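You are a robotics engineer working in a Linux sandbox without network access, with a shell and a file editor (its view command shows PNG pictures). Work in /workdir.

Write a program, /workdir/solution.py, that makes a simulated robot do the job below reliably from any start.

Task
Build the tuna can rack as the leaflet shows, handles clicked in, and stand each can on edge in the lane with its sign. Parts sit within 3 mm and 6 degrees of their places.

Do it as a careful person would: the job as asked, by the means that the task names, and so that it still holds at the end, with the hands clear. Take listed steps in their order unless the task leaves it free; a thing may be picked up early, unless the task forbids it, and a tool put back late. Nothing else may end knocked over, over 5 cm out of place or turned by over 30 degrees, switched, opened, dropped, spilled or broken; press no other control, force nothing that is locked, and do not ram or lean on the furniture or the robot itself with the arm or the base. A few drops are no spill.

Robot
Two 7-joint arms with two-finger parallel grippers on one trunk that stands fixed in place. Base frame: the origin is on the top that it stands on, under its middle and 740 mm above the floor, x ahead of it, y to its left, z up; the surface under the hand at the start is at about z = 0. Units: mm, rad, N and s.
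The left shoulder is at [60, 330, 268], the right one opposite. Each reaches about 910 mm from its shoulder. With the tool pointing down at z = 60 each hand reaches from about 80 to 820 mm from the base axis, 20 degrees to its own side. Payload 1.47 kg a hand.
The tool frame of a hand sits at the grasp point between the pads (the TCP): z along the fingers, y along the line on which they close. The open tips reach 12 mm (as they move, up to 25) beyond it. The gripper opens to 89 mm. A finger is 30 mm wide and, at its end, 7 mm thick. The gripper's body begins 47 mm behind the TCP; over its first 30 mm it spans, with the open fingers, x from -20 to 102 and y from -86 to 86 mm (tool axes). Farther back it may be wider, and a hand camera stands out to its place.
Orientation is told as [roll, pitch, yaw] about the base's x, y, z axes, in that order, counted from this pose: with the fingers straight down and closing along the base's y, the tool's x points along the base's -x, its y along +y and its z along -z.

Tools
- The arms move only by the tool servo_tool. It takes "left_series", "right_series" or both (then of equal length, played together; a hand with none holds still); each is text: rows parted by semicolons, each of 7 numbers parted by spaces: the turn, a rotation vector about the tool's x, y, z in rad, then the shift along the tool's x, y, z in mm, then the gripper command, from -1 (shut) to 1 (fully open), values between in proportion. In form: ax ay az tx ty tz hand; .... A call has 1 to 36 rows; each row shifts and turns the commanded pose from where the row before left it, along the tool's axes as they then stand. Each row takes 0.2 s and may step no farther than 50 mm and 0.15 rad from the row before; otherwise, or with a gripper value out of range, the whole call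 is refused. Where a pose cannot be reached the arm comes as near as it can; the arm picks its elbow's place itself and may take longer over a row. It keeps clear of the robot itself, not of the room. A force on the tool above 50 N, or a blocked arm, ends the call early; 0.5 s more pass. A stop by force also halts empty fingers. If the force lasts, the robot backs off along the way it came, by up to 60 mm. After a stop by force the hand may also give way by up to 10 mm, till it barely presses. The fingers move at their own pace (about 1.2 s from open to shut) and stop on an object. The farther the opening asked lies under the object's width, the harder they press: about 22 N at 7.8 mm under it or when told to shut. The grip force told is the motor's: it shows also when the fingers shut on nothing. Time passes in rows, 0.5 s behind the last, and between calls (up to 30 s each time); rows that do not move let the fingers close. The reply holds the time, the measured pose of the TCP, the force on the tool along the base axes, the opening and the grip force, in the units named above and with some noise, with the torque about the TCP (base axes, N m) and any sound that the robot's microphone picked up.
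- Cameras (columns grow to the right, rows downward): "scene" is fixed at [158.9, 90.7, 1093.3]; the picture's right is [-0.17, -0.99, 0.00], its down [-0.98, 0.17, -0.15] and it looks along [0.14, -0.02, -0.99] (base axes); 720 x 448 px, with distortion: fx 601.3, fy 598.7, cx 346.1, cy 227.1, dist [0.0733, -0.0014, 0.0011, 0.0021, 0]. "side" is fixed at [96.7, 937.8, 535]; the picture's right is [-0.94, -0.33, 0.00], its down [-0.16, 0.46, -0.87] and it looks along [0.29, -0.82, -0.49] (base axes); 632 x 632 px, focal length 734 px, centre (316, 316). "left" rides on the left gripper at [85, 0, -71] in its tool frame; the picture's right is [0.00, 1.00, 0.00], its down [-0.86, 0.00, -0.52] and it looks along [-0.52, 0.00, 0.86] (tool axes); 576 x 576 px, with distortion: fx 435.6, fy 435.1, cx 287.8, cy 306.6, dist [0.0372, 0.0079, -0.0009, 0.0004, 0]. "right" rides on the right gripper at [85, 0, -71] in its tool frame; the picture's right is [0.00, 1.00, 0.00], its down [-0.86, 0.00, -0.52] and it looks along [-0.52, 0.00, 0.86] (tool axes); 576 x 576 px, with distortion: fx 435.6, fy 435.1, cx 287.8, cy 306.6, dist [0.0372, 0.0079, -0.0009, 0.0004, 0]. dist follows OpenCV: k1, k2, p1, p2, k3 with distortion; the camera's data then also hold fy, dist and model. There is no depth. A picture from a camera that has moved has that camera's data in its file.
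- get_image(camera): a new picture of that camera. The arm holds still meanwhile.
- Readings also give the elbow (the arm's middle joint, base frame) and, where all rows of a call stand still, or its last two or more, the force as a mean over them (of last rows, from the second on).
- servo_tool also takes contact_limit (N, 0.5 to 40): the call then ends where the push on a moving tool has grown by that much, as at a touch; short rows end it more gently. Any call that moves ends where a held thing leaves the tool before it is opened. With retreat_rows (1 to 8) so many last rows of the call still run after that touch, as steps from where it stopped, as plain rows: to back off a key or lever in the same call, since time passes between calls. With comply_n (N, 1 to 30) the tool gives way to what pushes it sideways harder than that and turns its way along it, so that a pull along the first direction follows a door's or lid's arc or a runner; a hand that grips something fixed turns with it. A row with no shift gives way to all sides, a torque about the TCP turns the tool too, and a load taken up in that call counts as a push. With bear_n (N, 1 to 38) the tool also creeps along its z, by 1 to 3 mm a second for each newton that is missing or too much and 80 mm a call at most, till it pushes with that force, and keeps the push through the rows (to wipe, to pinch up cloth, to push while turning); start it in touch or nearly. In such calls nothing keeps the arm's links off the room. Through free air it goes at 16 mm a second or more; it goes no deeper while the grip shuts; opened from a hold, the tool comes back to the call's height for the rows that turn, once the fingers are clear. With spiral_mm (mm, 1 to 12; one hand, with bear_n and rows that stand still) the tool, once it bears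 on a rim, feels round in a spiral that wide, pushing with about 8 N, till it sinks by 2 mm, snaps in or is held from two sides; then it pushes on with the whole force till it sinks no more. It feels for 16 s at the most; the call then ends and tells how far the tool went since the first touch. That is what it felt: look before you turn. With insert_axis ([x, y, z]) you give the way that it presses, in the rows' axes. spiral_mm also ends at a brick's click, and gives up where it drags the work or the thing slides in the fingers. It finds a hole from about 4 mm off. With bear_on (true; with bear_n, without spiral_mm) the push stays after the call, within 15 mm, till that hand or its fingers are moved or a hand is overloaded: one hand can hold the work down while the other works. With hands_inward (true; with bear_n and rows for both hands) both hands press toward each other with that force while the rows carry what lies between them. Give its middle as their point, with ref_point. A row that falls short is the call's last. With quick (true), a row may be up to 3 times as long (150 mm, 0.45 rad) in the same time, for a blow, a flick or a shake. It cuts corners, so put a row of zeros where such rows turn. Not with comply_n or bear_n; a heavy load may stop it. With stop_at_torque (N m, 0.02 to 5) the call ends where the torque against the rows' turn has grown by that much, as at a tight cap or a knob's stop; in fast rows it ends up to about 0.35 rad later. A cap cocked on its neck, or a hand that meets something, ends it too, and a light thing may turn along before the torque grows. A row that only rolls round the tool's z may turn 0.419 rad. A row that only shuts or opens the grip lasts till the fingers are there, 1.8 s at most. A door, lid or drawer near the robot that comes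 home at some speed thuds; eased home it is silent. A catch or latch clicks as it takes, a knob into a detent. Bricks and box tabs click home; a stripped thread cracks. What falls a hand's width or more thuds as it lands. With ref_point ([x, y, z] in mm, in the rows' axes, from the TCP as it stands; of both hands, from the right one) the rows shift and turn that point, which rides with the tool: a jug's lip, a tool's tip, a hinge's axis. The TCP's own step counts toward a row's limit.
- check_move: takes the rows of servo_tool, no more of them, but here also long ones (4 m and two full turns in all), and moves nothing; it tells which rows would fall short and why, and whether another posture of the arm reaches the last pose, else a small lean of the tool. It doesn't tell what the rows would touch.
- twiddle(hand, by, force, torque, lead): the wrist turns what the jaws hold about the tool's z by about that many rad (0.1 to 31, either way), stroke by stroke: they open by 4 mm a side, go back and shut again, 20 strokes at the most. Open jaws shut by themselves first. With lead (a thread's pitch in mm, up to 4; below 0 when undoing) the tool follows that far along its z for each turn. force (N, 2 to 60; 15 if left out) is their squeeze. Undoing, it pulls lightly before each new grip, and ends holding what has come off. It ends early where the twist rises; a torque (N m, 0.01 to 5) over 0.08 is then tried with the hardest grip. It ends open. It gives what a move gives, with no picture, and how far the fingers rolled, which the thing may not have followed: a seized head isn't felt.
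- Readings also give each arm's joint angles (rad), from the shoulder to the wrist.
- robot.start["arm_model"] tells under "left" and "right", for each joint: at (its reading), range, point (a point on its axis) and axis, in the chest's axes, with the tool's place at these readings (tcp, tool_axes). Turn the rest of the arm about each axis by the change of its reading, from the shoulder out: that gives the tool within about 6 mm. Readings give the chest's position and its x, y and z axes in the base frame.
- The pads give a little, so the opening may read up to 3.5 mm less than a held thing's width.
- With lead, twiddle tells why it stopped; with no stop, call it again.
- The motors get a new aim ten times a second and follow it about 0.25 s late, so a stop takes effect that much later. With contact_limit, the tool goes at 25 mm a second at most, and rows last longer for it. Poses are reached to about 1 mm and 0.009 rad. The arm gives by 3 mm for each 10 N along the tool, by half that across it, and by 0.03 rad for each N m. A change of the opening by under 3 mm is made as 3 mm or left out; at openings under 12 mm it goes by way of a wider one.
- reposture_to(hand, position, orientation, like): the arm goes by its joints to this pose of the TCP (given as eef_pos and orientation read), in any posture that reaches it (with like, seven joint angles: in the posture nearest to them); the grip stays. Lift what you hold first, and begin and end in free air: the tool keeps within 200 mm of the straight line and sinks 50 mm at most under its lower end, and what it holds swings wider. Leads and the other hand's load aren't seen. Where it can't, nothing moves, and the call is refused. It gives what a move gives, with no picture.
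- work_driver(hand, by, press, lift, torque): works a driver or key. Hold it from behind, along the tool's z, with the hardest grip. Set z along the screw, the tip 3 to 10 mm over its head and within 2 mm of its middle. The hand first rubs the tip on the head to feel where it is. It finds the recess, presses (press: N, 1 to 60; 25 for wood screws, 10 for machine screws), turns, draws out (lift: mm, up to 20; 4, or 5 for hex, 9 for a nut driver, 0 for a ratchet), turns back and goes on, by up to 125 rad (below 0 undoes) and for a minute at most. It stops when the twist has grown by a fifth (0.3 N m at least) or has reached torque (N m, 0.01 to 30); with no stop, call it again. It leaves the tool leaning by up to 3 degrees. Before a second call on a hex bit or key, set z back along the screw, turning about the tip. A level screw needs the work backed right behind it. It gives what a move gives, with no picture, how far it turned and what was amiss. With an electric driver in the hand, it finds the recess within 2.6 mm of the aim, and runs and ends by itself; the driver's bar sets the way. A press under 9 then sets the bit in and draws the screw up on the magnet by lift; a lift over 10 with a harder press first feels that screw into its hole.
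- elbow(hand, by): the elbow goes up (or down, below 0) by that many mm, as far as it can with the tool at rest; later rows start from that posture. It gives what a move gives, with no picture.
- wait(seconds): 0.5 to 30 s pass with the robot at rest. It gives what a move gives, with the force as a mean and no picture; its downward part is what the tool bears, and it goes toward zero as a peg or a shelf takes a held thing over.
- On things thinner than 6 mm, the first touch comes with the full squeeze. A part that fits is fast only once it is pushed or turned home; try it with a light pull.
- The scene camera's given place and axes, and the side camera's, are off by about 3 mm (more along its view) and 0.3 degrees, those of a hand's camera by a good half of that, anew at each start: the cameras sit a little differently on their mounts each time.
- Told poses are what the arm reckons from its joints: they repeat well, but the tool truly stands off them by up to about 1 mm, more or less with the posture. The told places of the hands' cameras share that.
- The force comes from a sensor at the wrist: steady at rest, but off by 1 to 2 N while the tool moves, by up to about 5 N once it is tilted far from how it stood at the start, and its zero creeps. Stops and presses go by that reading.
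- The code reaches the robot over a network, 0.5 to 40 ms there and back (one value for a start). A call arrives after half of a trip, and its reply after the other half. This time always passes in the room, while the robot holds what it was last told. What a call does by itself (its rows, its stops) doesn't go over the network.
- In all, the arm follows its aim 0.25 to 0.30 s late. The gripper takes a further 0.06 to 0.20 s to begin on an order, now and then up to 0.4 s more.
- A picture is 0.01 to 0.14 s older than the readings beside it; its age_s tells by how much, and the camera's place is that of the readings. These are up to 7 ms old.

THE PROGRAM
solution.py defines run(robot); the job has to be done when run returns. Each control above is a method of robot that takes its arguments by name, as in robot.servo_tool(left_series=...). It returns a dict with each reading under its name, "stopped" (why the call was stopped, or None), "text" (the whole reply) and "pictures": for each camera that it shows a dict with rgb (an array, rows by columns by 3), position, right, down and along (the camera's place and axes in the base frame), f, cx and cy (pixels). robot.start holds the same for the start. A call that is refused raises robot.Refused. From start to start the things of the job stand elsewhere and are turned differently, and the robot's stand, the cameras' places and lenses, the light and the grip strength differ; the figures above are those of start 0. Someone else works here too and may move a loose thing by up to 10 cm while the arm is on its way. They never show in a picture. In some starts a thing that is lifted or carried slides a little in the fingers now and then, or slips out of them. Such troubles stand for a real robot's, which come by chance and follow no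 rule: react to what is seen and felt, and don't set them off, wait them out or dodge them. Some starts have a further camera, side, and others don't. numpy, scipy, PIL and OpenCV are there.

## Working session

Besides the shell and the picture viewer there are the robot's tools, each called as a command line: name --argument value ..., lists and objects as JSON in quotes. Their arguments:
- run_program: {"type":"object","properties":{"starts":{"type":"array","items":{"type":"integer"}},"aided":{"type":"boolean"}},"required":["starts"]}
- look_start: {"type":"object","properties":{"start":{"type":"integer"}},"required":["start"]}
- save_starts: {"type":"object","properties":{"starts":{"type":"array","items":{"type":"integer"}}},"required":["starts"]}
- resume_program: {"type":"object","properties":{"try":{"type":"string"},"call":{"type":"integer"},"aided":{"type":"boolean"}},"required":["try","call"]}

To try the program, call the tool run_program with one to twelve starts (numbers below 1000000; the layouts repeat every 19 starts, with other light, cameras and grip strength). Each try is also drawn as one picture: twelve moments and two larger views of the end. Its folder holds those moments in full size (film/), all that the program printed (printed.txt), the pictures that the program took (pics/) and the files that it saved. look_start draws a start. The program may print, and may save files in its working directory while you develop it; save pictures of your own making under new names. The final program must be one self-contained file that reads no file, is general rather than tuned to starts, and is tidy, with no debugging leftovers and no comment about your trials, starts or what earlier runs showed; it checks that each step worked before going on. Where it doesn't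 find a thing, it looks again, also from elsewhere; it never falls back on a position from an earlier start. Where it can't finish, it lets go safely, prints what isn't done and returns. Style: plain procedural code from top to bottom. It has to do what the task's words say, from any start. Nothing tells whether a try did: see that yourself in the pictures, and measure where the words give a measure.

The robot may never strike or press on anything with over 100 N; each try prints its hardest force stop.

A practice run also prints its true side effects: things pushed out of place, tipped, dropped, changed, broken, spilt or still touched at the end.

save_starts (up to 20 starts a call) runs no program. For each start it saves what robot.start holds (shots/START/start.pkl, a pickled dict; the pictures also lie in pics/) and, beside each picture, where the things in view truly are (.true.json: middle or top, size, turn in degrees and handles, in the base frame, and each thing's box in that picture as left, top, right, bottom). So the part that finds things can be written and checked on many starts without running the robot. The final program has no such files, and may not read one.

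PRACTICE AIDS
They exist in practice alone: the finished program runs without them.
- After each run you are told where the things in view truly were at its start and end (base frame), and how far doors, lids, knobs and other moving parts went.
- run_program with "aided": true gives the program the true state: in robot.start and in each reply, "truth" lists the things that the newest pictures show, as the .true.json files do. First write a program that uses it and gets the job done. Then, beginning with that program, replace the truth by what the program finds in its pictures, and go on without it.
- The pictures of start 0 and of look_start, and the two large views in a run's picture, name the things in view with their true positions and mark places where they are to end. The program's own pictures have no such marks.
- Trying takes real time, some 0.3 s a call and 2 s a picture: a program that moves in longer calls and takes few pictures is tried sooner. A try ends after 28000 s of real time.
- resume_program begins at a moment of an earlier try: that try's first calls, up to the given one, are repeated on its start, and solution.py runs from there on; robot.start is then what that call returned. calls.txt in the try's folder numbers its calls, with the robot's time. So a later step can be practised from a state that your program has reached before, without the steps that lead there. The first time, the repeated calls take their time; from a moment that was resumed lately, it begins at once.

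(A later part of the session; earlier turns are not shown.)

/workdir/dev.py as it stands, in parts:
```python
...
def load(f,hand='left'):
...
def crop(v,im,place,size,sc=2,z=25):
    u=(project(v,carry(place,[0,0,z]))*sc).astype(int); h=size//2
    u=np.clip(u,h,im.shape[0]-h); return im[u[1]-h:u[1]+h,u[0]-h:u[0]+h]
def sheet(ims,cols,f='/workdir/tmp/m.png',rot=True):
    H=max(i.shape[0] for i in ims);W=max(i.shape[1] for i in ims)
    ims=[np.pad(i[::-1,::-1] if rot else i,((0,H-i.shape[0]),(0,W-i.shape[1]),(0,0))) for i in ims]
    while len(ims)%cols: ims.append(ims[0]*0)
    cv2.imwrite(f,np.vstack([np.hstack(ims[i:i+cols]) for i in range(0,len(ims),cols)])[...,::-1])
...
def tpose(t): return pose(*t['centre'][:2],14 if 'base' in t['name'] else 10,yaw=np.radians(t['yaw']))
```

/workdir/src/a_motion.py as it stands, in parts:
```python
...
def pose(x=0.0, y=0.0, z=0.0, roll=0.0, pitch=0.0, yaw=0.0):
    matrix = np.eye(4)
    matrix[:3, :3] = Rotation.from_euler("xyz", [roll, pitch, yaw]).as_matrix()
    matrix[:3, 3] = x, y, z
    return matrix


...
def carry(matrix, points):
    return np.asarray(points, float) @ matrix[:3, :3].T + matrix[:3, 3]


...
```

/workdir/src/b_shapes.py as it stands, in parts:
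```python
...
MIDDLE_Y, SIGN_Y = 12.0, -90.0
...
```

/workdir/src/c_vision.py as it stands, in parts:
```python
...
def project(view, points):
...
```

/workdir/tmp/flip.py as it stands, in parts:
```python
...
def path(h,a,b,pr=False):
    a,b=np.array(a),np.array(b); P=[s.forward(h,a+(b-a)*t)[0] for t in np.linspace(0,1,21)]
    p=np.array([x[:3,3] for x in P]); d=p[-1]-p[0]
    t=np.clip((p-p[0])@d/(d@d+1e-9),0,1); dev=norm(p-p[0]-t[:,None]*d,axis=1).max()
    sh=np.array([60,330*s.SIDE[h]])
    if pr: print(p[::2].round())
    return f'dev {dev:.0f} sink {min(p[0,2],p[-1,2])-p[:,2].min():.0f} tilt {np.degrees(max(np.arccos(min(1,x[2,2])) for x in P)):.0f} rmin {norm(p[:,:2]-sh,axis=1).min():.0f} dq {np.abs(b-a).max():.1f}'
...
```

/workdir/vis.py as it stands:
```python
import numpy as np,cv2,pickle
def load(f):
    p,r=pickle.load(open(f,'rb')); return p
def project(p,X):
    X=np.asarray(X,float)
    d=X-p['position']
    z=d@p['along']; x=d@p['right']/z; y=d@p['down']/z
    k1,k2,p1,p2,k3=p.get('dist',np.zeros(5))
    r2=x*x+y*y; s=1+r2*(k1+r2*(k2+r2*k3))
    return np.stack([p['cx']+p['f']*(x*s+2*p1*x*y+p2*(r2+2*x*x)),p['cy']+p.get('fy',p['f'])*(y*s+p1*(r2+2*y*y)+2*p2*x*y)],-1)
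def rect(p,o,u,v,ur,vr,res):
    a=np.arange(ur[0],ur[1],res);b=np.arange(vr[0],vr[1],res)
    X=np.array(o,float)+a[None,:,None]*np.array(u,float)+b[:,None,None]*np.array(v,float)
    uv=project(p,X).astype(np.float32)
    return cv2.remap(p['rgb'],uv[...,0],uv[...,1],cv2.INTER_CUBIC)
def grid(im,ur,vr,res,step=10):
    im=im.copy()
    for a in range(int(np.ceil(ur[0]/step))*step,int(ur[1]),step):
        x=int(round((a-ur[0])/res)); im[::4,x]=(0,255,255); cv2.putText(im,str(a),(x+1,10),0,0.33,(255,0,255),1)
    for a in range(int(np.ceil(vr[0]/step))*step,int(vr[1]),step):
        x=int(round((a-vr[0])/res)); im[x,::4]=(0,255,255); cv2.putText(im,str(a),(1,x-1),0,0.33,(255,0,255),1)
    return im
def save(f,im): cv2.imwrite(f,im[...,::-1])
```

```bash
cd /workdir && cat src/d_search.py src/z_debug.py
```

```text
# ---------------------------------------------------------------- searching

CELL, SPAN = 2.0, 300.0
CORE = {"panel": 20.0, "rail": 17.0, "sign": 18.0, "can": 45.0, "handle": HANDLE_BAR}
STANDS_AT = {"panel": 10.0, "rail": 10.0, "sign": 10.0, "can": 10.0, "handle": 11.5}


def tint(rgb, colour):
    """How much of a colour there is in these pixels, from about 0 to 1."""
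    red, green, blue = np.moveaxis(rgb + 8.0, -1, 0)
    if colour == "blue":
        amount = (blue - red) / (blue + red) * 3
    elif colour == "red":
        amount = (red - green) / (red + green) * 4 - 0.6
    elif colour == "yellow":
        amount = (green - blue) / (green + blue) * 3 - 0.4 - np.maximum(red / green - 1.35, 0) * 3
    else:
        amount = 1.2 - red / np.median(red) * 1.2 - np.abs(red - blue) / (red + blue)
    return amount.clip(0, 1)


def from_above(view, image, centre, z):
    """A picture as it lies on a level plane, and where the plane shows in it."""
    steps = np.arange(-SPAN, SPAN + 1, CELL)
    points = np.stack(np.broadcast_arrays(centre[0] + steps[None], centre[1] + steps[:, None], z), -1)
    return sample(image, project(view, points)), in_sight(view, points).astype(np.float32)


def edge_layers(views, thing, centre, z):
    """For each height at which a thing has upper edges: the pictures' edge directions there, and its own."""
    table = thing[0]
    table = table[(np.maximum(table[:, 8], table[:, 11]) > 0.6) & (table[:, 12] == 0) & (np.abs(table[:, 5]) < 0.5)]
    heights = table[:, 2].round()
    layers = []
    for height in np.unique(heights):
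        rows = table[heights == height]
        if len(rows) > len(table) / 8:
            flats = [from_above(view, view["image"], centre, z + height) for view in views]
            field = sum(grain_of(flat) @ [1, 1j] * cv2.erode(seen, np.ones((3, 3))) for flat, seen in flats)
            layers.append((field, rows[:, 0] + 1j * rows[:, 1], -(rows[:, 3] + 1j * rows[:, 4]) ** 2, 2))
    return layers


def colour_layers(views, kind, colour, centre, z, roll=0.0):
    """Where all pictures have a colour at the height of a part's core, and the core's patch with a margin."""
    length, width = {"can": (56, 36), "sign": (34, 6 + 28 * abs(np.sin(roll))), "handle": (74, 10)}[kind]
    flats = [from_above(view, tint(view["image"], colour), centre, z) for view in views]
    field = np.min([np.where(seen, flat, 1) for flat, seen in flats], 0) * (sum(seen for _, seen in flats) >= 2)
    field = cv2.morphologyEx(field, cv2.MORPH_CLOSE, np.ones((9, 9) if kind == "can" else (2, 2)))
    x, y = np.mgrid[-length / 2 - 12:length / 2 + 13:CELL, -width / 2 - 12:width / 2 + 13:CELL]
    inside = (np.abs(x) <= length / 2) & (np.abs(y) <= width / 2)
    weights = np.where(inside, 1 / inside.sum(), -(0.5 if kind == "can" else 2.0) / (~inside).sum())
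    return [(field + 0j, (x + 1j * y).ravel(), weights.ravel(), 0)]


def sweep(layers, centre, z, yaws, count):
    """The poses at which the layers' patterns match their fields best."""
    size = layers[0][0].shape[0]
    padded = fft.next_fast_len(size + 90)
    spectra = [fft.fft2(field.astype(np.complex64), (padded, padded)) for field, *_ in layers]
    best, best_yaw = np.full((size, size), -np.inf, np.float32), np.zeros((size, size))
    for yaw in yaws:
        total = 0
        for spectrum, (_, points, weights, order) in zip(spectra, layers):
            cells = points * np.exp(1j * yaw) / CELL
            kernel = np.zeros((padded, padded), np.complex64)
            np.add.at(kernel, (cells.imag.round().astype(int), cells.real.round().astype(int)),
                      weights * np.exp(1j * order * yaw))
            total = total + spectrum * fft.fft2(kernel).conj()
        score = fft.ifft2(total).real[:size, :size]
        best_yaw[score > best] = yaw
        best = np.maximum(best, score)
    rows, columns = np.nonzero((best == cv2.dilate(best, np.ones((7, 7)))) & (best > 0.3 * best.max()))
    return [pose(centre[0] - SPAN + CELL * columns[i], centre[1] - SPAN + CELL * rows[i], z,
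                 yaw=best_yaw[rows[i], columns[i]]) for i in np.argsort(-best[rows, columns])[:count]]


def sight(views, kind, guess, reach):
    """A standing part's pose from each view, searched for so far about a guess, with the share of edges met."""
    thing = alone(kind)
    if kind == "can":
        turns = np.radians(range(0, 180, 10) if reach > 10 else (-5, 0, 5))
        place = max((comb(views, thing, guess @ pose(yaw=yaw), x=steps(reach, reach / 10), y=steps(reach, reach / 10))
                     for yaw in turns), key=lambda result: result[1])[0]
    else:
        place = comb(views, thing, guess, x=steps(reach, reach / 14), y=steps(3, reach / 20),
                     yaw=steps(6, 1.5) / max(SIZE[kind][0], 60))[0]
    return [fit([view], thing, place, [3, 3, 0.5, 0.002, 0.002, 0.05], (4, 2.5, 2.5)) for view in views]


def find_parts(views, kind, colour, centre):
    """The parts of a kind that stand about a spot and show in both views, surest first."""
    z = STANDS_AT[kind]
    if colour:
        layers = colour_layers(views, kind, colour, centre, z + CORE[kind])
        guesses = sweep(layers, centre, z, np.radians(range(0, 180, 10)), 8)
    else:
        guesses = sweep(edge_layers(views, alone(kind), centre, z), centre, z, np.radians(range(0, 180, 2)), 24)
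    sightings = []
    for guess in guesses:
        (one, share), (other, other_share) = sight(views, kind, guess, 20)
        if min(share, other_share) > 0.42 and apart(one, other) < 4:
            sightings.append((share + other_share, level(between(one, other, 0.5), z)))
    found = []
    for _, place in sorted(sightings, key=lambda sighting: -sighting[0]):
        if all((np.abs((inv(place) @ other)[:2, 3]) > [SIZE[kind][0], 25]).any() for other in found):
            found.append(place)
    return found


def core(kind, place):
    return place @ pose(z=CORE[kind])


def sunk_in(kind, place, blocks):
    """Whether a part at this pose would lie in the table or in one of these boxes."""
    length, _, height = SIZE[kind]
    points = carry(place, [(x * length, 0, z * height) for x in steps(0.4, 0.1) for z in (0.3, 0.6, 0.9)])
    inside = [(np.abs(carry(inv(middle), points)) < half).all(1) for middle, half in blocks]
    return np.any([points[:, 2] < 0, *inside], 0).mean() > 0.3


def fallen_guesses(views, kind, colour, centre):
    """Rough poses for a part that may stand, lean or lie at any height."""
    turns = {"handle": [pose(roll=roll) for roll in np.radians(range(0, 360, 15))],
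             "can": [pose(yaw=yaw) for yaw in np.radians(range(0, 180, 15))],
             "sign": [pose(), pose(pitch=np.pi / 2)]}.get(kind, [pose(), pose(roll=np.pi)])
    guesses = []
    for roll in np.radians([0] if kind in ("can", "handle") else [0, 25, 50, 70, 90]):
        lowest = 6 if kind == "handle" else CORE[kind] * np.cos(roll) + 3 * np.sin(roll)
        for z in lowest + np.arange(0, 80 if kind == "handle" else 50, 7 if colour else 5):
            if colour:
                layers, count = colour_layers(views, kind, colour, centre, z, roll), 2
            else:
                layers, count = edge_layers(views, model([(kind, pose(roll=roll) @ pose(z=-CORE[kind]))]), centre, z), 8
            yaws = np.radians(range(0, 360 if 0 < roll < 1.5 else 180, 10 if colour else 2))
            guesses += [place @ pose(roll=roll) @ turn @ pose(z=-CORE[kind])
                        for place in sweep(layers, centre, z, yaws, count) for turn in turns]
    return guesses


def find_fallen(views, kind, colour, centre, blocks):
    """The likeliest pose of a part that has fallen about a spot, outside these boxes, or None."""
    table, own = alone(kind)
    ends = table[np.abs(table[:, 3]) < 0.5]
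    thing, turn = (np.vstack([table, ends, ends]), own), 6 / max(SIZE[kind][0], 40)
    aside = steps(6 if colour else 2, 2)
    rough = [comb(views, thing, guess, x=steps(9 if colour else 18, 1.5), y=aside, z=aside)
             for guess in fallen_guesses(views, kind, colour, centre) if not sunk_in(kind, guess, blocks)]
    best, best_share = None, 0.45
    for place, _ in sorted(rough, key=lambda result: -result[1])[:60]:
        place = comb(views, thing, place, x=steps(1.5, 1.5), y=steps(3, 1.5), z=steps(1.5, 1.5),
                     roll=steps(0.15, 0.15), yaw=steps(turn, turn))[0]
        place, share = fit(views, thing, place, [3, 3, 3, 0.1, 0.002 if kind == "can" else 0.1, 0.1], (5, 4, 2.5, 2.5))
        if share > best_share and not sunk_in(kind, place, blocks):
            best, best_share = place, share
    return best, best_share


# ---------------------------------------------------------------- development only
import pickle, time
np.set_printoptions(suppress=True, linewidth=220, precision=3)
_log = open('log.txt', 'w'); D = {'n': 0, 'truth': {}, 'tag': ''}
def log(*a): print(*a, file=_log, flush=True)
def f6(m): v = numbers(m); return '[%.1f %.1f %.1f | %.0f %.0f %.0f]' % (*v[:3], *(v[3:] * 1000))
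def _extra(r): return {a: b for a, b in r.items() if 'as much as was asked' not in str(b) and a not in ('stopped','text','time_s','chest position','chest axes','truth','pictures') and not a.startswith(('left','right'))} or ''
def _wrap(name, after, before=None):
    f = globals()[name]
    def g(*a, **k):
        if before: before(*a, **k)
        r = f(*a, **k); after(r, *a, **k); return r
    globals()[name] = g
def _stop(r):
    s = r['stopped']
    return '' if not s else 'TOUCH' if 'as much as was asked' in s else 'STOP ' + s
def _mv(ok, hand, goal=None, width=None, **k):
    r = S['reply']
    rel = ' rel ' + f6(inv(D['target']) @ where(hand) @ D['held']) if D.get('target') is not None else ''
    log(f"   t{r['time_s']:.1f} {hand[0]}", rel or f6(where(hand)), 'off', f6(inv(S['aim'][hand]) @ where(hand)), 'F', *read(hand,'wrist_force'), 'T', *read(hand,'ft_torque'), 'w', read(hand,'gripper_width'), read(hand,'finger_force'), {a:b for a,b in k.items() if a not in('rest','step')} or '', _stop(r), _extra(r))
_wrap('move', _mv)
_wrap('reposture', lambda ok, hand, goal, j: log(f"   t{S['reply']['time_s']:.1f} {hand[0]} rp", f6(goal), read(hand, 'joint angles'), '' if ok else 'FAILED ' + str(S['reply']['stopped']), 'w', read(hand,'gripper_width'), _extra(S['reply'])))
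def look(hand):
    r = S['robot'].get_image(camera=hand); p = r['pictures'][hand]
    v = make_view(hand, p, where(hand), read(hand, 'gripper_width'))
    D['n'] += 1; name = 'v%03d' % D['n']
    cv2.imwrite(name + '.png', p['rgb'][..., ::-1], [cv2.IMWRITE_PNG_COMPRESSION, 1])
    meta = {k: x for k, x in v.items() if k not in ('rgb', 'image', 'grain')}
    meta.update(width=read(hand, 'gripper_width'), truth=r.get('truth'), base=S['base'], placed=list(S['placed']), tag=D['tag'], side=hand, held=D.get('held'))
    pickle.dump(meta, open(name + '.pkl', 'wb')); log('  look', name, hand, D['tag'])
    D['now'] = r.get('truth') or []
    return v
def _near(kind, P):
    c = carry(P, [0, 0, SIZE[kind][2] / 2]); key = {'can': 'tuna can', 'base': 'rack base'}.get(kind, kind)
    ts = [t for t in D.get('now', []) if key in t['name']]
    if not ts: return ''
    t = min(ts, key=lambda t: norm(c - t['centre']))
    e = P[:3, :3].T @ (t['centre'] - c)
    return 'truth-est %.1f %.1f %.1f yaw %.1f tilt %s' % (*e, (t['yaw'] - np.degrees(numbers(P)[5]) + 90) % 180 - 90, t['tilt'])
_wrap('sight_base', lambda r, v, g, reach=4: log('  base', f6(r[0]), 'moved', f6(inv(g) @ r[0]), 'share %.2f' % r[1], _near('base', r[0])))
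_wrap('sight', lambda r, vs, kind, g, reach: len(vs) == 1 and log('  sight', kind, f6(r[0][0]), 'moved', f6(inv(g) @ r[0][0]), 'share %.2f' % r[0][1], _near(kind, r[0][0])))
_wrap('sight_held', lambda r, v, kind, held: log('  held', kind, f6(r[0]), 'moved', f6(inv(held) @ r[0]), 'share %.2f' % r[1], _near(kind, v['hand'] @ r[0])))
_wrap('find_parts', lambda r, vs, kind, colour, c: log('  found', kind, colour, *[f6(p) for p in r]))
_wrap('mount_error', lambda r, *a: log('  mount', f6(r[0]), 'base', f6(r[1]), 'misfit %.2f' % r[2]))
_wrap('pick', lambda r, kind, colour: D.update(tag=f'put {kind}', held=r[1]), lambda kind, colour: (log('PICK', len(S['placed']), kind, colour), D.update(tag=f'pick {kind}', held=None)))
for _k, _f in list(PUT.items()):
    def _g(hand, kind, held, target, _f=_f):
        D.update(target=target, held=held); log('  INSERT', kind); r = _f(hand, kind, held, target); D['target'] = None; log('  ->', r); return r
    PUT[_k] = _g

class _Robot:
    def __init__(s, r):
        s.r, s.start, s.Refused = r, r.start, r.Refused
    def __getattr__(s, k):
        def call(**a):
            r = getattr(s.r, k)(**a); D['calls'] = D.get('calls', 0) + 1; return r
        return call
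def _save(*a):
    n = len(S['placed']); log('STATE', n, 'after call', D.get('calls', 0))
    pickle.dump(({k: v for k, v in S.items() if k not in ('robot', 'reply', 'surveys')}, D.get('calls', 0)), open(f'state{n}.pkl', 'wb'))
_wrap('pick', lambda *a: None, _save)
def _begun(r, robot):
    S['robot'] = _Robot(robot)
    if 'RESUME' in globals():
        st, D['calls'] = pickle.load(open('/workdir/runs/%s/state%d.pkl' % RESUME, 'rb')); S.update(st)
_wrap('begin', _begun)

_wrap('slide_felt', lambda r, *a: log('  slide %.1f' % r))
_wrap('press_home', lambda r, hand, kind, t, f: log('  pressed', kind, f, 'height %.1f' % r))

def lost_debug(hand):
    r = S['reply']; log('LOST', f6(where(hand)), r['text'][:1500].replace('\n', ' | ')); D['target'] = None
    print('lost', D['tag'], 't', r['time_s'], f6(where(hand)), 'call', D['calls'])
    r = S['robot'].get_image(camera=hand)
    for t in r.get('truth') or []:
        if norm(np.array(t['centre'][:2]) - where(hand)[:2, 3]) < 150: log('   ', t['name'], t['centre'], t['yaw'], t['tilt'])
```

View /workdir/start0/pics/000_scene.png

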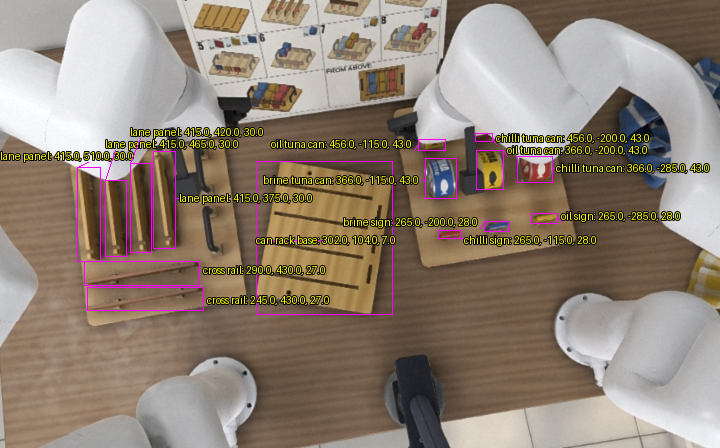

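```bash
cd /workdir && cat tmp/drops.py tmp/t10.py tmp/par.sh dev.py; ls runs/019_start38 | head -20; nproc; cat src/ex10.py src/ex9.py
```

```text
import sys; sys.path.insert(0,'/workdir')
from dev import *
def cases(pat='/workdir/runs/021_start*'):
    for d in sorted(glob.glob(pat)):
        fs=[f[:-4] for f in sorted(glob.glob(d+'/v*.pkl'))]
        for kind in ('panel','rail','handle','sign','can'):
            g=[f for f in fs if pickle.load(open(f+'.pkl','rb'))['tag']=='drop '+kind]
            if g: yield d[-2:],kind,g
if __name__=='__main__':
    ims=[]
    for s,kind,g in cases():
        v=load(g[1]); tr={ (t['name'],tuple(t['centre']),t['yaw'],t['tilt']) for f in g for t in pickle.load(open(f+'.pkl','rb'))['truth'] if KIND(t['name'])==kind and t['tilt']>2 and (kind!='can' or 'chilli' in t['name'])}
        if kind!='can' and tr: print(s,kind,tr)
        if kind in('panel','rail','handle'):
            im=v['rgb'][::-1,::-1][130:500,60:516].copy(); cv2.putText(im,s+kind,(5,20),0,.7,(255,0,0),2); ims.append(cv2.resize(im,None,fx=.6,fy=.6,interpolation=cv2.INTER_AREA))
    sheet(ims,6,rot=False)
import sys; sys.path.insert(0,'/workdir/tmp')
from drops import *
C=[c for c in cases() if c[1]=='handle' or (c[0]+c[1]) in '44sign 47sign 44can 53can 41can'.split()]
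ims=[]
for s,kind,g in C[int(sys.argv[1])::2]:
    vs=[load(f) for f in g]; c=np.mean([v['hand'][:2,3] for v in (vs[0],vs[-1])],0); t=time.time()
    base=vs[0]['base']; blocks=[block('base',base)]
    colour={'handle':'dark','sign':'blue','can':'red'}[kind]
    out=[]
    for k in range(2 if kind!='sign' else 1):
        p,sh=find_fallen(vs,kind,colour,c,blocks)
        if p is None: out.append('none'); break
        out.append('%.2f %s tilt %d'%(sh,core(kind,p)[:3,3].round(),np.degrees(np.arccos(p[2,2]))))
        m,h=block(kind,p); blocks.append((m,h+8))
        im=crop(vs[1],draw(vs[1],alone(kind),p,2),p,260,2,25)[::-1,::-1].copy(); cv2.putText(im,'%s%s %.2f'%(s,kind,sh),(5,15),0,.5,(255,0,0),2); ims.append(im)
    print(s,kind,'%.0fs'%(time.time()-t),out,flush=True)
sheet(ims,6,f'/workdir/tmp/m{sys.argv[1]}.png',rot=False)
cd /workdir; (OMP_NUM_THREADS=1 timeout 570 python3 $1 0 $2 > tmp/o0.txt 2>&1 &  OMP_NUM_THREADS=1 timeout 570 python3 $1 1 $2 > tmp/o1.txt 2>&1; wait); cat tmp/o0.txt tmp/o1.txt
import sys,pickle,glob,time,os
import cv2,numpy as np
_src=''.join(open(f).read() for f in sorted(glob.glob('/workdir/src/[a-e]_*.py')))
exec(compile(_src,'core','exec'))
np.set_printoptions(suppress=True,linewidth=200,precision=3)
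S['mount']={'left':np.eye(4),'right':np.eye(4)}
def load(f,hand='left'):
    p=pickle.load(open(f+'.pkl','rb'))
    if isinstance(p,tuple):
        p=p[0]; c=pose(*p['position']); c[:3,:3]=np.array([p['right'],p['down'],p['along']]).T
        m=pose(85,0,-71); m[:3,:3]=np.array([[0,1,0],[-.8572,0,-.515],[-.515,0,.8572]]).T
        p['hand']=c@inv(m)@TOOL; p['width']=89
    else: p['rgb']=cv2.imread(f+'.png')[...,::-1].copy()
    v=make_view(hand,p,p['hand'],p['width'])
    if 'camera' in p: v['camera']=p['camera']; v['blocks']=p['blocks']
    return v
def draw(v,thing,place,sc=2,im=None,col=None):
    if im is None: im=cv2.resize(v['rgb'],None,fx=sc,fy=sc,interpolation=cv2.INTER_CUBIC)
    pts,px,ac,tr=find_edges(v,thing,place,2.5)
    uv=project(v,carry(place,pts)); r=np.abs(dot(uv-px,ac))
    for u,e,t in zip((uv+.5)*sc-.5,r,tr):
        c=col or ((0,255,0) if e<.9 and t>.4 else (255,0,0) if t>.4 else (0,128,255))
        cv2.circle(im,(int(round(u[0])),int(round(u[1]))),1 if sc>1 else 0,c,-1)
    return im
def crop(v,im,place,size,sc=2,z=25):
    u=(project(v,carry(place,[0,0,z]))*sc).astype(int); h=size//2
    u=np.clip(u,h,im.shape[0]-h); return im[u[1]-h:u[1]+h,u[0]-h:u[0]+h]
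def sheet(ims,cols,f='/workdir/tmp/m.png',rot=True):
    H=max(i.shape[0] for i in ims);W=max(i.shape[1] for i in ims)
    ims=[np.pad(i[::-1,::-1] if rot else i,((0,H-i.shape[0]),(0,W-i.shape[1]),(0,0))) for i in ims]
    while len(ims)%cols: ims.append(ims[0]*0)
    cv2.imwrite(f,np.vstack([np.hstack(ims[i:i+cols]) for i in range(0,len(ims),cols)])[...,::-1])
KIND=lambda n:'base' if 'base' in n else 'panel' if 'panel' in n else 'rail' if 'rail' in n else 'sign' if 'sign' in n else 'can' if 'tuna can' in n else None
def tpose(t): return pose(*t['centre'][:2],14 if 'base' in t['name'] else 10,yaw=np.radians(t['yaw']))
calls.txt
film
film.png
log.txt
pics
printed.txt
solution.py
state0.pkl
state1.pkl
state2.pkl
state3.pkl
state4.pkl
state5.pkl
v001.pkl
v001.png
v002.pkl
v002.png
v003.pkl
v003.png
v004.pkl
2

def rows_to(hand, goal, width):
    change = inv(S['aim'][hand]) @ goal; turn = Rotation.from_matrix(change[:3, :3]).as_rotvec(); n = 30; flip = np.diag(TOOL)[:3]
    rows = [np.r_[flip * turn, flip * Rotation.from_rotvec(-turn * i / n).apply(change[:3, 3])] / n for i in range(n)]
    return "; ".join(" ".join(f"{v:.6f}" for v in [*r, width / 44.5 - 1]) for r in rows)
def run(robot):
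    begin(robot)
    q = np.pi / 2
    A, B = 'left', 'right'
    park(B)
    at = pose(340, 20, 190)
    for name, kind, gA, wA, tests in (
        ('plate cam-x', 'panel', pose(-55, 21.5, 20, roll=-q), 40, ((5, np.pi), (-10, np.pi), (5, 0))),
        ('plate cam+x', 'panel', pose(-55, 21.5, 20, roll=-q) @ HALF_TURN, 40, ((5, np.pi),)),
        ('sign', 'sign', pose(0, 21.5, 12, roll=-q) @ pose(yaw=q), 34, ((0, 0),)),
        ('handle', 'handle', pose(35, 19, 22, roll=-q) @ pose(yaw=q), 12, ((0, 0), (0, np.pi))),
        ('can', 'can', pose(0, 15, 30, roll=-q) @ pose(yaw=q), 66, ((0, 0),))):
        flat = at @ pose(roll=q) @ gA
        travel(A, [flat], flat[2, 3]); move(A, width=wA)
        j0 = read(A, 'joint angles')
        ok = move(A, at @ gA, rest=2)
        print(name, 'A', ok, f6(inv(at @ gA) @ where(A)), j0[6], read(A, 'joint angles'), read(A, 'elbow'), S['reply']['stopped'])
        for x, yaw in tests:
            g = at @ pose(x, yaw=yaw) @ GRIP_AT[kind]
            travel(B, [g], 330); move(B, width=THICK[kind] + 18)
            ok = move(B, g, contact_limit=4)
            print('   B', x, yaw, ok, f6(inv(g) @ where(B)), S['reply']['stopped'], S['reply']['text'].split('chest axes')[1][70:400])
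            if x == tests[0][0] and yaw == tests[0][1]: S['robot'].get_image(camera='scene'); look(B)
            move(B, level(g, 330))
        park(B); move(A, flat)

def run(robot):
    begin(robot)
    rng = np.random.default_rng(int(abs(robot.start['left_eef_pos'][0] * 1000 + robot.start['right_eef_pos'][1] * 10)))
    for kind, colour in (("panel", None), ("rail", None), ("handle", "dark"), ("sign", "blue"), ("can", "red")):
      try:
        hand, held = pick(kind, colour)
        at = where(hand); f = rng.choice([0, 0.15, 0.4, 0.9], p=[.4, .3, .15, .15])
        z = 170 if f else rng.uniform(100, 190)
        S['load'] = None
        move(hand, level(at, z))
        goal = level(at, z); goal[:2, 3] += f * (S['base'] - at)[:2, 3]
        goal = goal @ pose(yaw=rng.uniform(-1, 1) * f * 0.7, roll=rng.uniform(-.06, .06))
        move(hand, goal); move(hand, width=THICK[kind] + 3.2); move(hand, width=OPEN)
        log('DROP', kind, f6(where(hand)))
        spot = level(where(hand), 280); D['tag'] = 'drop ' + kind
        sh = np.array(S['robot'].start['arm_model'][hand]['point'][0][:2]); d = spot[:2, 3] - sh
        spot = pose(*(sh + d * max(1, 250 / norm(d))), 280)
        for turn in (90, 180, 270):
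            travel(hand, [spot @ pose(yaw=bearing(hand, spot) + np.radians(turn)) @ pose(-70)], 280); look(hand)
        S['surveys'].clear()
      except (GiveUp, Lost) as e: print(kind, repr(e)); S['load'] = None
```

```bash
cd /workdir && ls shots | tr '\n' ' '; ls shots/0 shots/0/pics; python3 - <<'E'
import json
t=json.load(open('/workdir/shots/0/pics/000_scene.true.json'))
print(json.dumps(t)[:3000])
E
ls tmp | tr '\n' ' '
```

```text
0 1 10 11 12 13 14 15 16 17 18 2 3 4 5 6 7 8 9 shots/0:
pics
start.pkl

shots/0/pics:
000_left.json
000_left.png
000_left.true.json
000_right.json
000_right.png
000_right.true.json
000_scene.json
000_scene.png
000_scene.true.json
000_side.json
000_side.png
000_side.true.json
{"time_s": 0.0, "things": [{"name": "can rack base", "centre": [302.0, 104.0, 7.0], "size": [250.0, 208.0, 14.0], "yaw": -19.0, "tilt": 0, "foot_top_z": [0.0, 14.0], "box": [256, 161, 392, 314]}, {"name": "lane panel", "centre": [415.0, 510.0, 30.0], "size": [172.0, 6.0, 40.0], "yaw": 0.0, "tilt": 0, "foot_top_z": [10.0, 50.0], "box": [77, 167, 100, 261]}, {"name": "lane panel", "centre": [415.0, 465.0, 30.0], "size": [172.0, 6.0, 40.0], "yaw": 0.0, "tilt": 0, "foot_top_z": [10.0, 50.0], "box": [105, 180, 126, 256]}, {"name": "lane panel", "centre": [415.0, 420.0, 30.0], "size": [172.0, 6.0, 40.0], "yaw": 0.0, "tilt": 0, "foot_top_z": [10.0, 50.0], "box": [130, 163, 151, 252]}, {"name": "lane panel", "centre": [415.0, 375.0, 30.0], "size": [172.0, 6.0, 40.0], "yaw": 0.0, "tilt": 0, "foot_top_z": [10.0, 50.0], "box": [153, 151, 175, 248]}, {"name": "cross rail", "centre": [290.0, 430.0, 27.0], "size": [190.0, 6.0, 34.0], "yaw": -90.0, "tilt": 0, "foot_top_z": [10.0, 44.0], "box": [84, 261, 199, 285]}, {"name": "cross rail", "centre": [245.0, 430.0, 27.0], "size":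 [190.0, 6.0, 34.0], "yaw": -90.0, "tilt": 0, "foot_top_z": [10.0, 44.0], "box": [87, 287, 203, 310]}, {"name": "brine sign", "centre": [265.0, -200.0, 28.0], "size": [34.0, 6.0, 36.0], "yaw": -90.0, "tilt": 0, "foot_top_z": [10.0, 46.0], "box": [484, 221, 509, 231]}, {"name": "brine tuna can", "centre": [456.0, -285.0, 43.0], "size": [66.0, 66.0, 38.0], "yaw": 180.0, "tilt": 90, "foot_top_z": [9.0, 77.0]}, {"name": "brine tuna can", "centre": [366.0, -115.0, 43.0], "size": [66.0, 66.0, 38.0], "yaw": -180.0, "tilt": 90, "foot_top_z": [9.0, 77.0], "box": [425, 158, 456, 198]}, {"name": "oil sign", "centre": [265.0, -285.0, 28.0], "size": [34.0, 6.0, 36.0], "yaw": -90.0, "tilt": 0, "foot_top_z": [10.0, 46.0], "box": [531, 213, 557, 223]}, {"name": "oil tuna can", "centre": [456.0, -115.0, 43.0], "size": [66.0, 66.0, 38.0], "yaw": 180.0, "tilt": 90, "foot_top_z": [9.0, 77.0], "box": [418, 139, 445, 150]}, {"name": "oil tuna can", "centre": [366.0, -200.0, 43.0], "size": [66.0, 66.0, 38.0], "yaw": -180.0, "tilt": 90, "foot_top_z": [9.0, 77.0], "box": [476, 150, 503, 189]}, {"name": "chilli sign", "centre": [265.0, -115.0, 28.0], "size": [34.0, 6.0, 36.0], "yaw": -90.0, "tilt": 0, "foot_top_z": [10.0, 46.0], "box": [438, 230, 460, 238]}, {"name": "chilli tuna can", "centre": [456.0, -200.0, 43.0], "size": [66.0, 66.0, 38.0], "yaw": 180.0, "tilt": 90, "foot_top_z": [9.0, 77.0], "box": [475, 133, 492, 141]}, {"name": "chilli tuna can", "centre": [366.0, -285.0, 43.0], "size": [66.0, 66.0, 38.0], "yaw": -180.0, "tilt": 90, "foot_top_z": [9.0, 77.0], "box": [517, 156, 552, 182]}]}
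G_20panel.pkl G_20rail.pkl G_38panel.pkl G_40panel.pkl G_40rail.pkl G_41panel.pkl G_44panel.pkl G_44rail.pkl G_50rail.pkl G_53panel.pkl G_r46panel.pkl G_r48rail.pkl G_r49rail.pkl K_20panel.pkl K_20rail.pkl K_38panel.pkl K_40panel.pkl K_40rail.pkl K_41panel.pkl K_44panel.pkl K_44rail.pkl K_50rail.pkl K_53panel.pkl K_r46panel.pkl K_r48rail.pkl K_r49rail.pkl a.png b.png drops.py fails.py fake.py flip.py ik2.py lay.py leaf.py m.png m0.png m1.png m12.png m18.png m2.png m6.png mont.py mont2.py o0.txt o1.txt par.sh s0.png s12.png s18.png s6.png shares.py slips.py sum.py sum.txt t.py t1.py t10.py t2.py t3.py t4.py t5.py t6.py t7.py t8.py t9.py 
```

```bash
cd /workdir && cat tmp/leaf.py; python3 - <<'E'
import cv2,numpy as np
ims=[]
for s in range(19):
    im=cv2.imread(f'/workdir/shots/{s}/pics/000_scene.png')
    c=im[0:150,130:590].copy()
    cv2.putText(c,str(s),(5,20),0,.7,(0,0,255),2)
    ims.append(c)
ims.append(ims[0]*0)
cv2.imwrite('/workdir/tmp/m.png',np.vstack([np.hstack(ims[i:i+4]) for i in range(0,20,4)]))
E
```

```text
import sys; sys.path.insert(0,'/workdir')
from vis import *
ims=[]
for s in range(19):
    st=pickle.load(open(f'shots/{s}/start.pkl','rb')); p=st['pictures']['scene']
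    im=rect(p,[0,0,0],[0,-1,0],[-1,0,0],(-500,300),(-700,-300),2.1)
    im=im.copy()
    for x in (400,500,600): im[int((700-x)/2.1),::3]=(255,0,255)
    for y in (-200,0,200,400): im[::3,int((500-y)/2.1)]=(255,0,255)
    cv2.putText(im,str(s),(2,185),0,.6,(0,255,0),2); ims.append(im)
ims.append(ims[0]*0)
save('tmp/m.png',np.vstack([np.hstack(ims[i:i+4]) for i in range(0,20,4)]))
```

View /workdir/tmp/m.png

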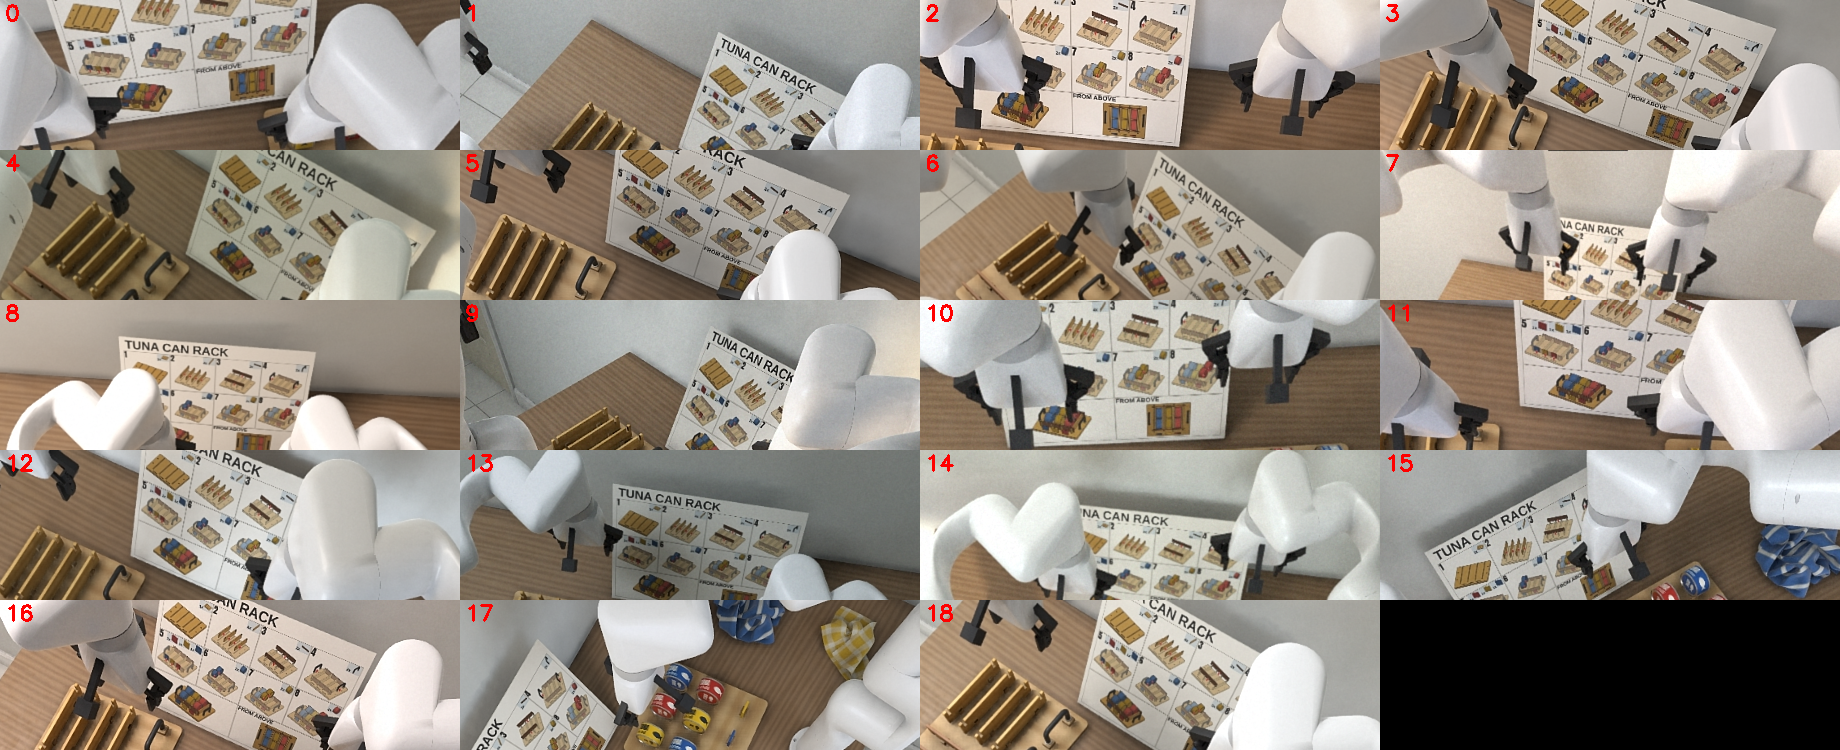

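```bash
cd /workdir && ls -d runs/019* | tr '\n' ' '; grep -n "look" runs/019_start37/log.txt | sed -n 18,60p | awk '{print $3,$4,$5,$6}' | tr '\n' ';'; ls runs/019_start37 runs/019_start37/film | tr '\n' ' '
```

```text
runs/019_start29 runs/019_start38 runs/019_start40 runs/019_start41 runs/019_start43 runs/019_start44 runs/019_start46 runs/019_start47 runs/019_start48 runs/019_start49 runs/019_start50 runs/019_start53 grep: runs/019_start37/log.txt: No such file or directory
ls: cannot access 'runs/019_start37': No such file or directory
ls: cannot access 'runs/019_start37/film': No such file or directory
```

```bash
cd /workdir && grep -n "look" runs/019_start41/log.txt | sed -n 18,60p | awk '{print $3,$4,$5,$6}' | tr '\n' ';'; ls runs/019_start41/film | tr '\n' ' '; cat runs/019_start41/printed.txt | tail -30
```

```text
v018 left put rail;v019 left pick handle;v020 left put handle;v021 left pick handle;v022 left put handle;v023 right pick sign;v024 right pick sign;v025 right pick sign;v026 right pick sign;v027 right pick sign;v028 right pick sign;v029 right put sign;v030 right pick sign;v031 right put sign;v032 right pick sign;v033 right put sign;v034 right pick can;v035 right put can;v036 right pick can;v037 right put can;v038 right pick can;v039 right put can;v040 right pick can;v041 right put can;v042 right pick can;v043 right put can;v044 right pick can;v045 right put can;00_0s.png 01_29s.png 02_62s.png 03_84s.png 04_123s.png 05_154s.png 06_215s.png 07_268s.png 08_370s.png 09_460s.png 10_603s.png 11_652s.png The rack is built and filled.
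```

```bash
cd /workdir && python3 - <<'E'
import cv2,numpy as np
ims=[cv2.imread(f'runs/019_start41/v0{n}.png')[::-1,::-1] for n in (26,27,45)]
cv2.imwrite('tmp/m.png',np.hstack(ims))
E
```

```text
(no output)
```

View /workdir/tmp/m.png

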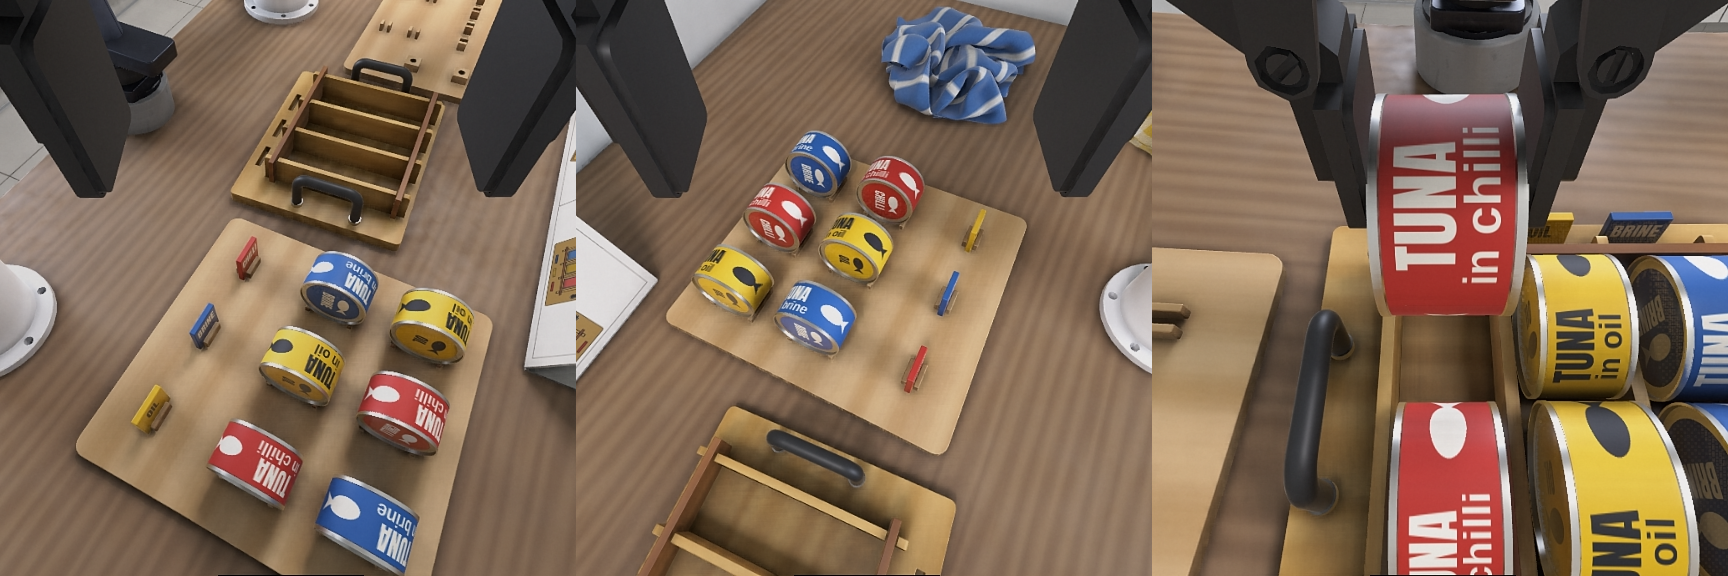

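View /workdir/runs/019_start41/film.png

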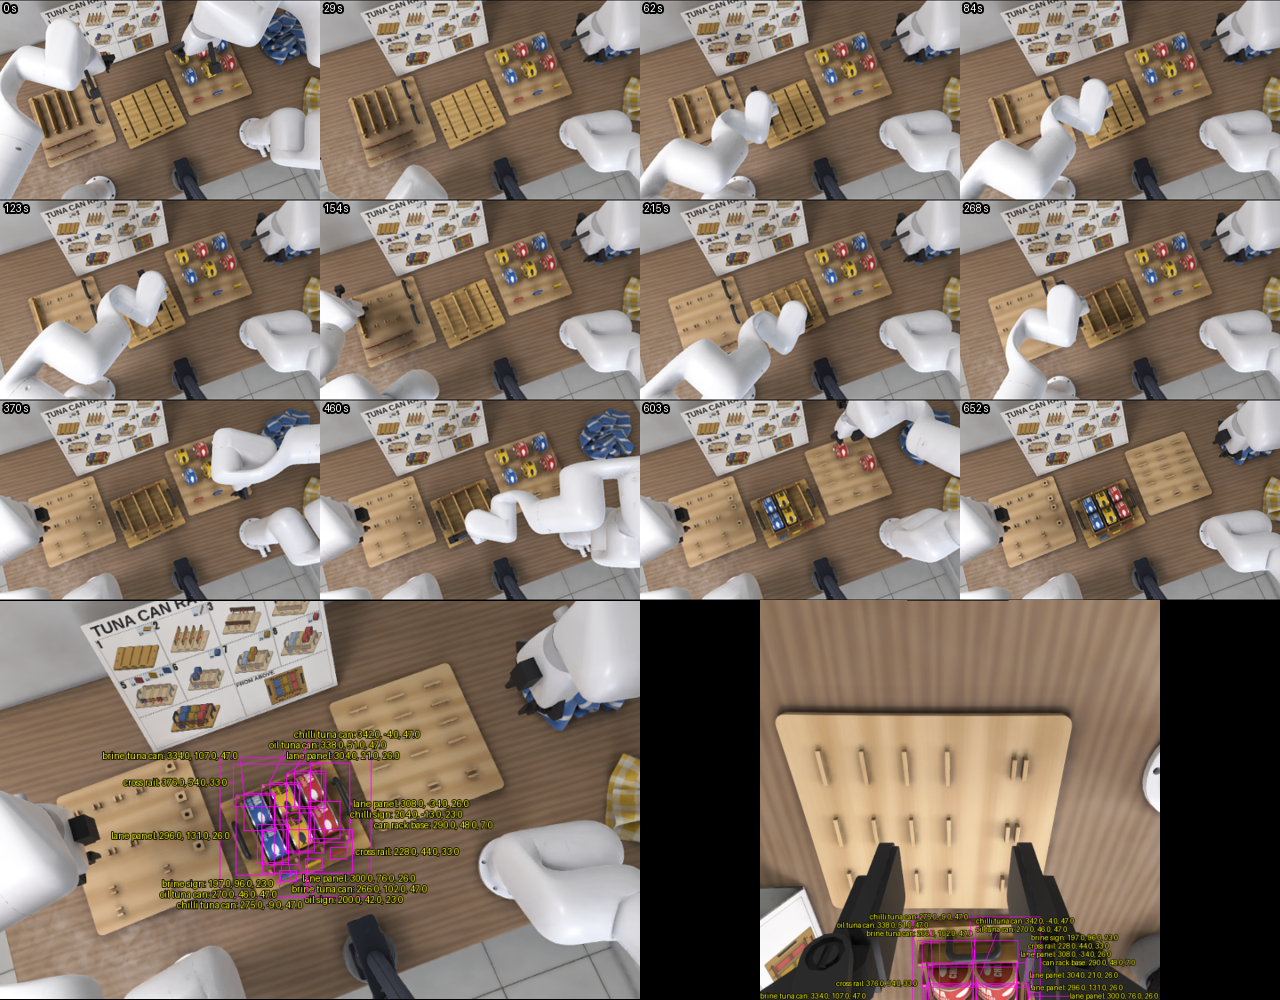

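```bash
cd /workdir && cat > tmp/t11.py <<'E'
import sys; sys.path.insert(0,'/workdir')
from dev import *
ims=[]
for d in ('019_start41','019_start29','019_start43'):
  best={}
  for f in sorted(glob.glob(f'runs/{d}/v*.pkl')):
    m=pickle.load(open(f,'rb'))
    if len(m['placed'])<11: continue
    v=load(f[:-4]); base=m['base']
    e=carry(inv(base),v['camera'][:3,3]); p=base@pose(0,SIGN_Y,15)
    u=project(v,p[:3,3])
    if (u>60).all() and (u<516).all():
        side=e[1]<SIGN_Y-30
        if side not in best: best[side]=1; im=crop(v,cv2.resize(v['rgb'],None,fx=2,fy=2),p,400,2,0)[::-1,::-1].copy(); cv2.putText(im,f'{d[-2:]} {f[-8:-4]} front={side}',(5,20),0,.6,(255,0,0),2); ims.append(im)
sheet(ims,4,rot=False)
E
python3 tmp/t11.py
```

```text
(no output)
```

View /workdir/tmp/m.png

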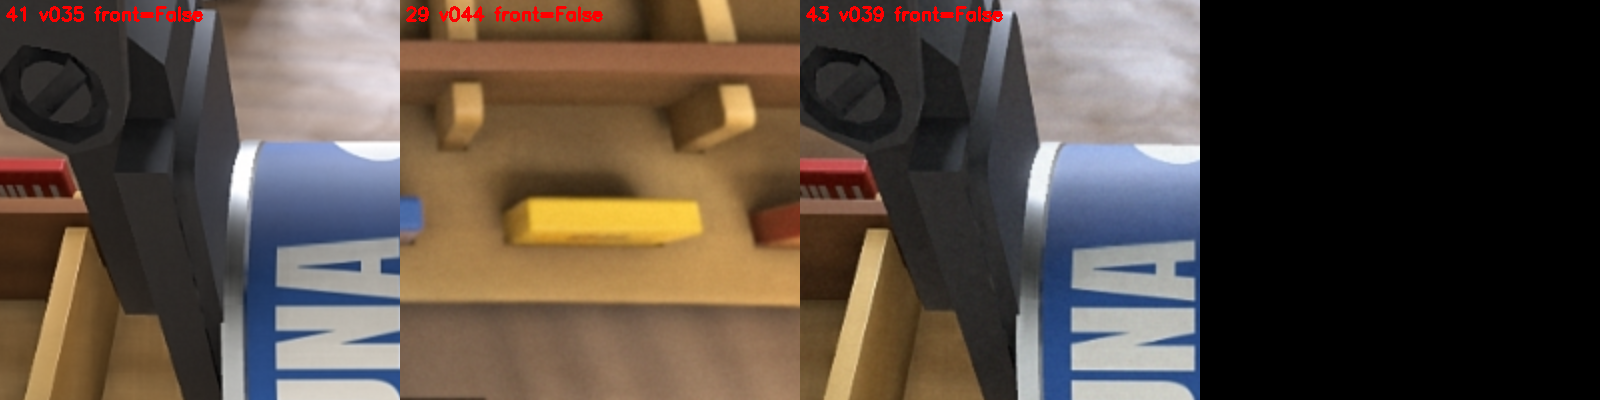

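```bash
cd /workdir && cat > tmp/t11.py <<'E'
import sys; sys.path.insert(0,'/workdir')
from dev import *
ims=[]
for d in sorted(glob.glob('runs/019_start*')+glob.glob('runs/021_start*')):
  best={}
  for f in sorted(glob.glob(f'{d}/v*.pkl')):
    m=pickle.load(open(f,'rb'))
    for t in m['truth'] or []:
      if t['name']=='brine sign' and abs(t['centre'][2]-28)<1 and t['tilt']<3 and 'box' in t:
        P=tpose(t); e=carry(inv(P@pose(z=25)),m['camera'][:3,3]); q=e[1]/norm(e)/norm(e)*300
        u=project(m,carry(P,[0,0,25]))
        if (u>40).all() and (u<536).all() and abs(q)>abs(best.get(q>0,(0,))[0]): best[q>0]=(q,f,P)
  if len(best)==2 and min(abs(b[0]) for b in best.values())>.2:
    for q,f,P in best.values():
      v=load(f[:-4]); im=crop(v,cv2.resize(v['rgb'],None,fx=4,fy=4,interpolation=cv2.INTER_CUBIC),P,240,4,25)[::-1,::-1].copy(); cv2.putText(im,f'{d[-2:]} {q:.2f}',(5,20),0,.6,(255,0,0),2); ims.append(im)
sheet(ims[:12],6,rot=False)
E
python3 tmp/t11.py
```

```text
Traceback (most recent call last):
  File "/workdir/tmp/t11.py", line 16, in <module>
    sheet(ims[:12],6,rot=False)
    ~~~~~^^^^^^^^^^^^^^^^^^^^^^
  File "/workdir/dev.py", line 29, in sheet
    H=max(i.shape[0] for i in ims);W=max(i.shape[1] for i in ims)
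ValueError: max() iterable argument is empty
```

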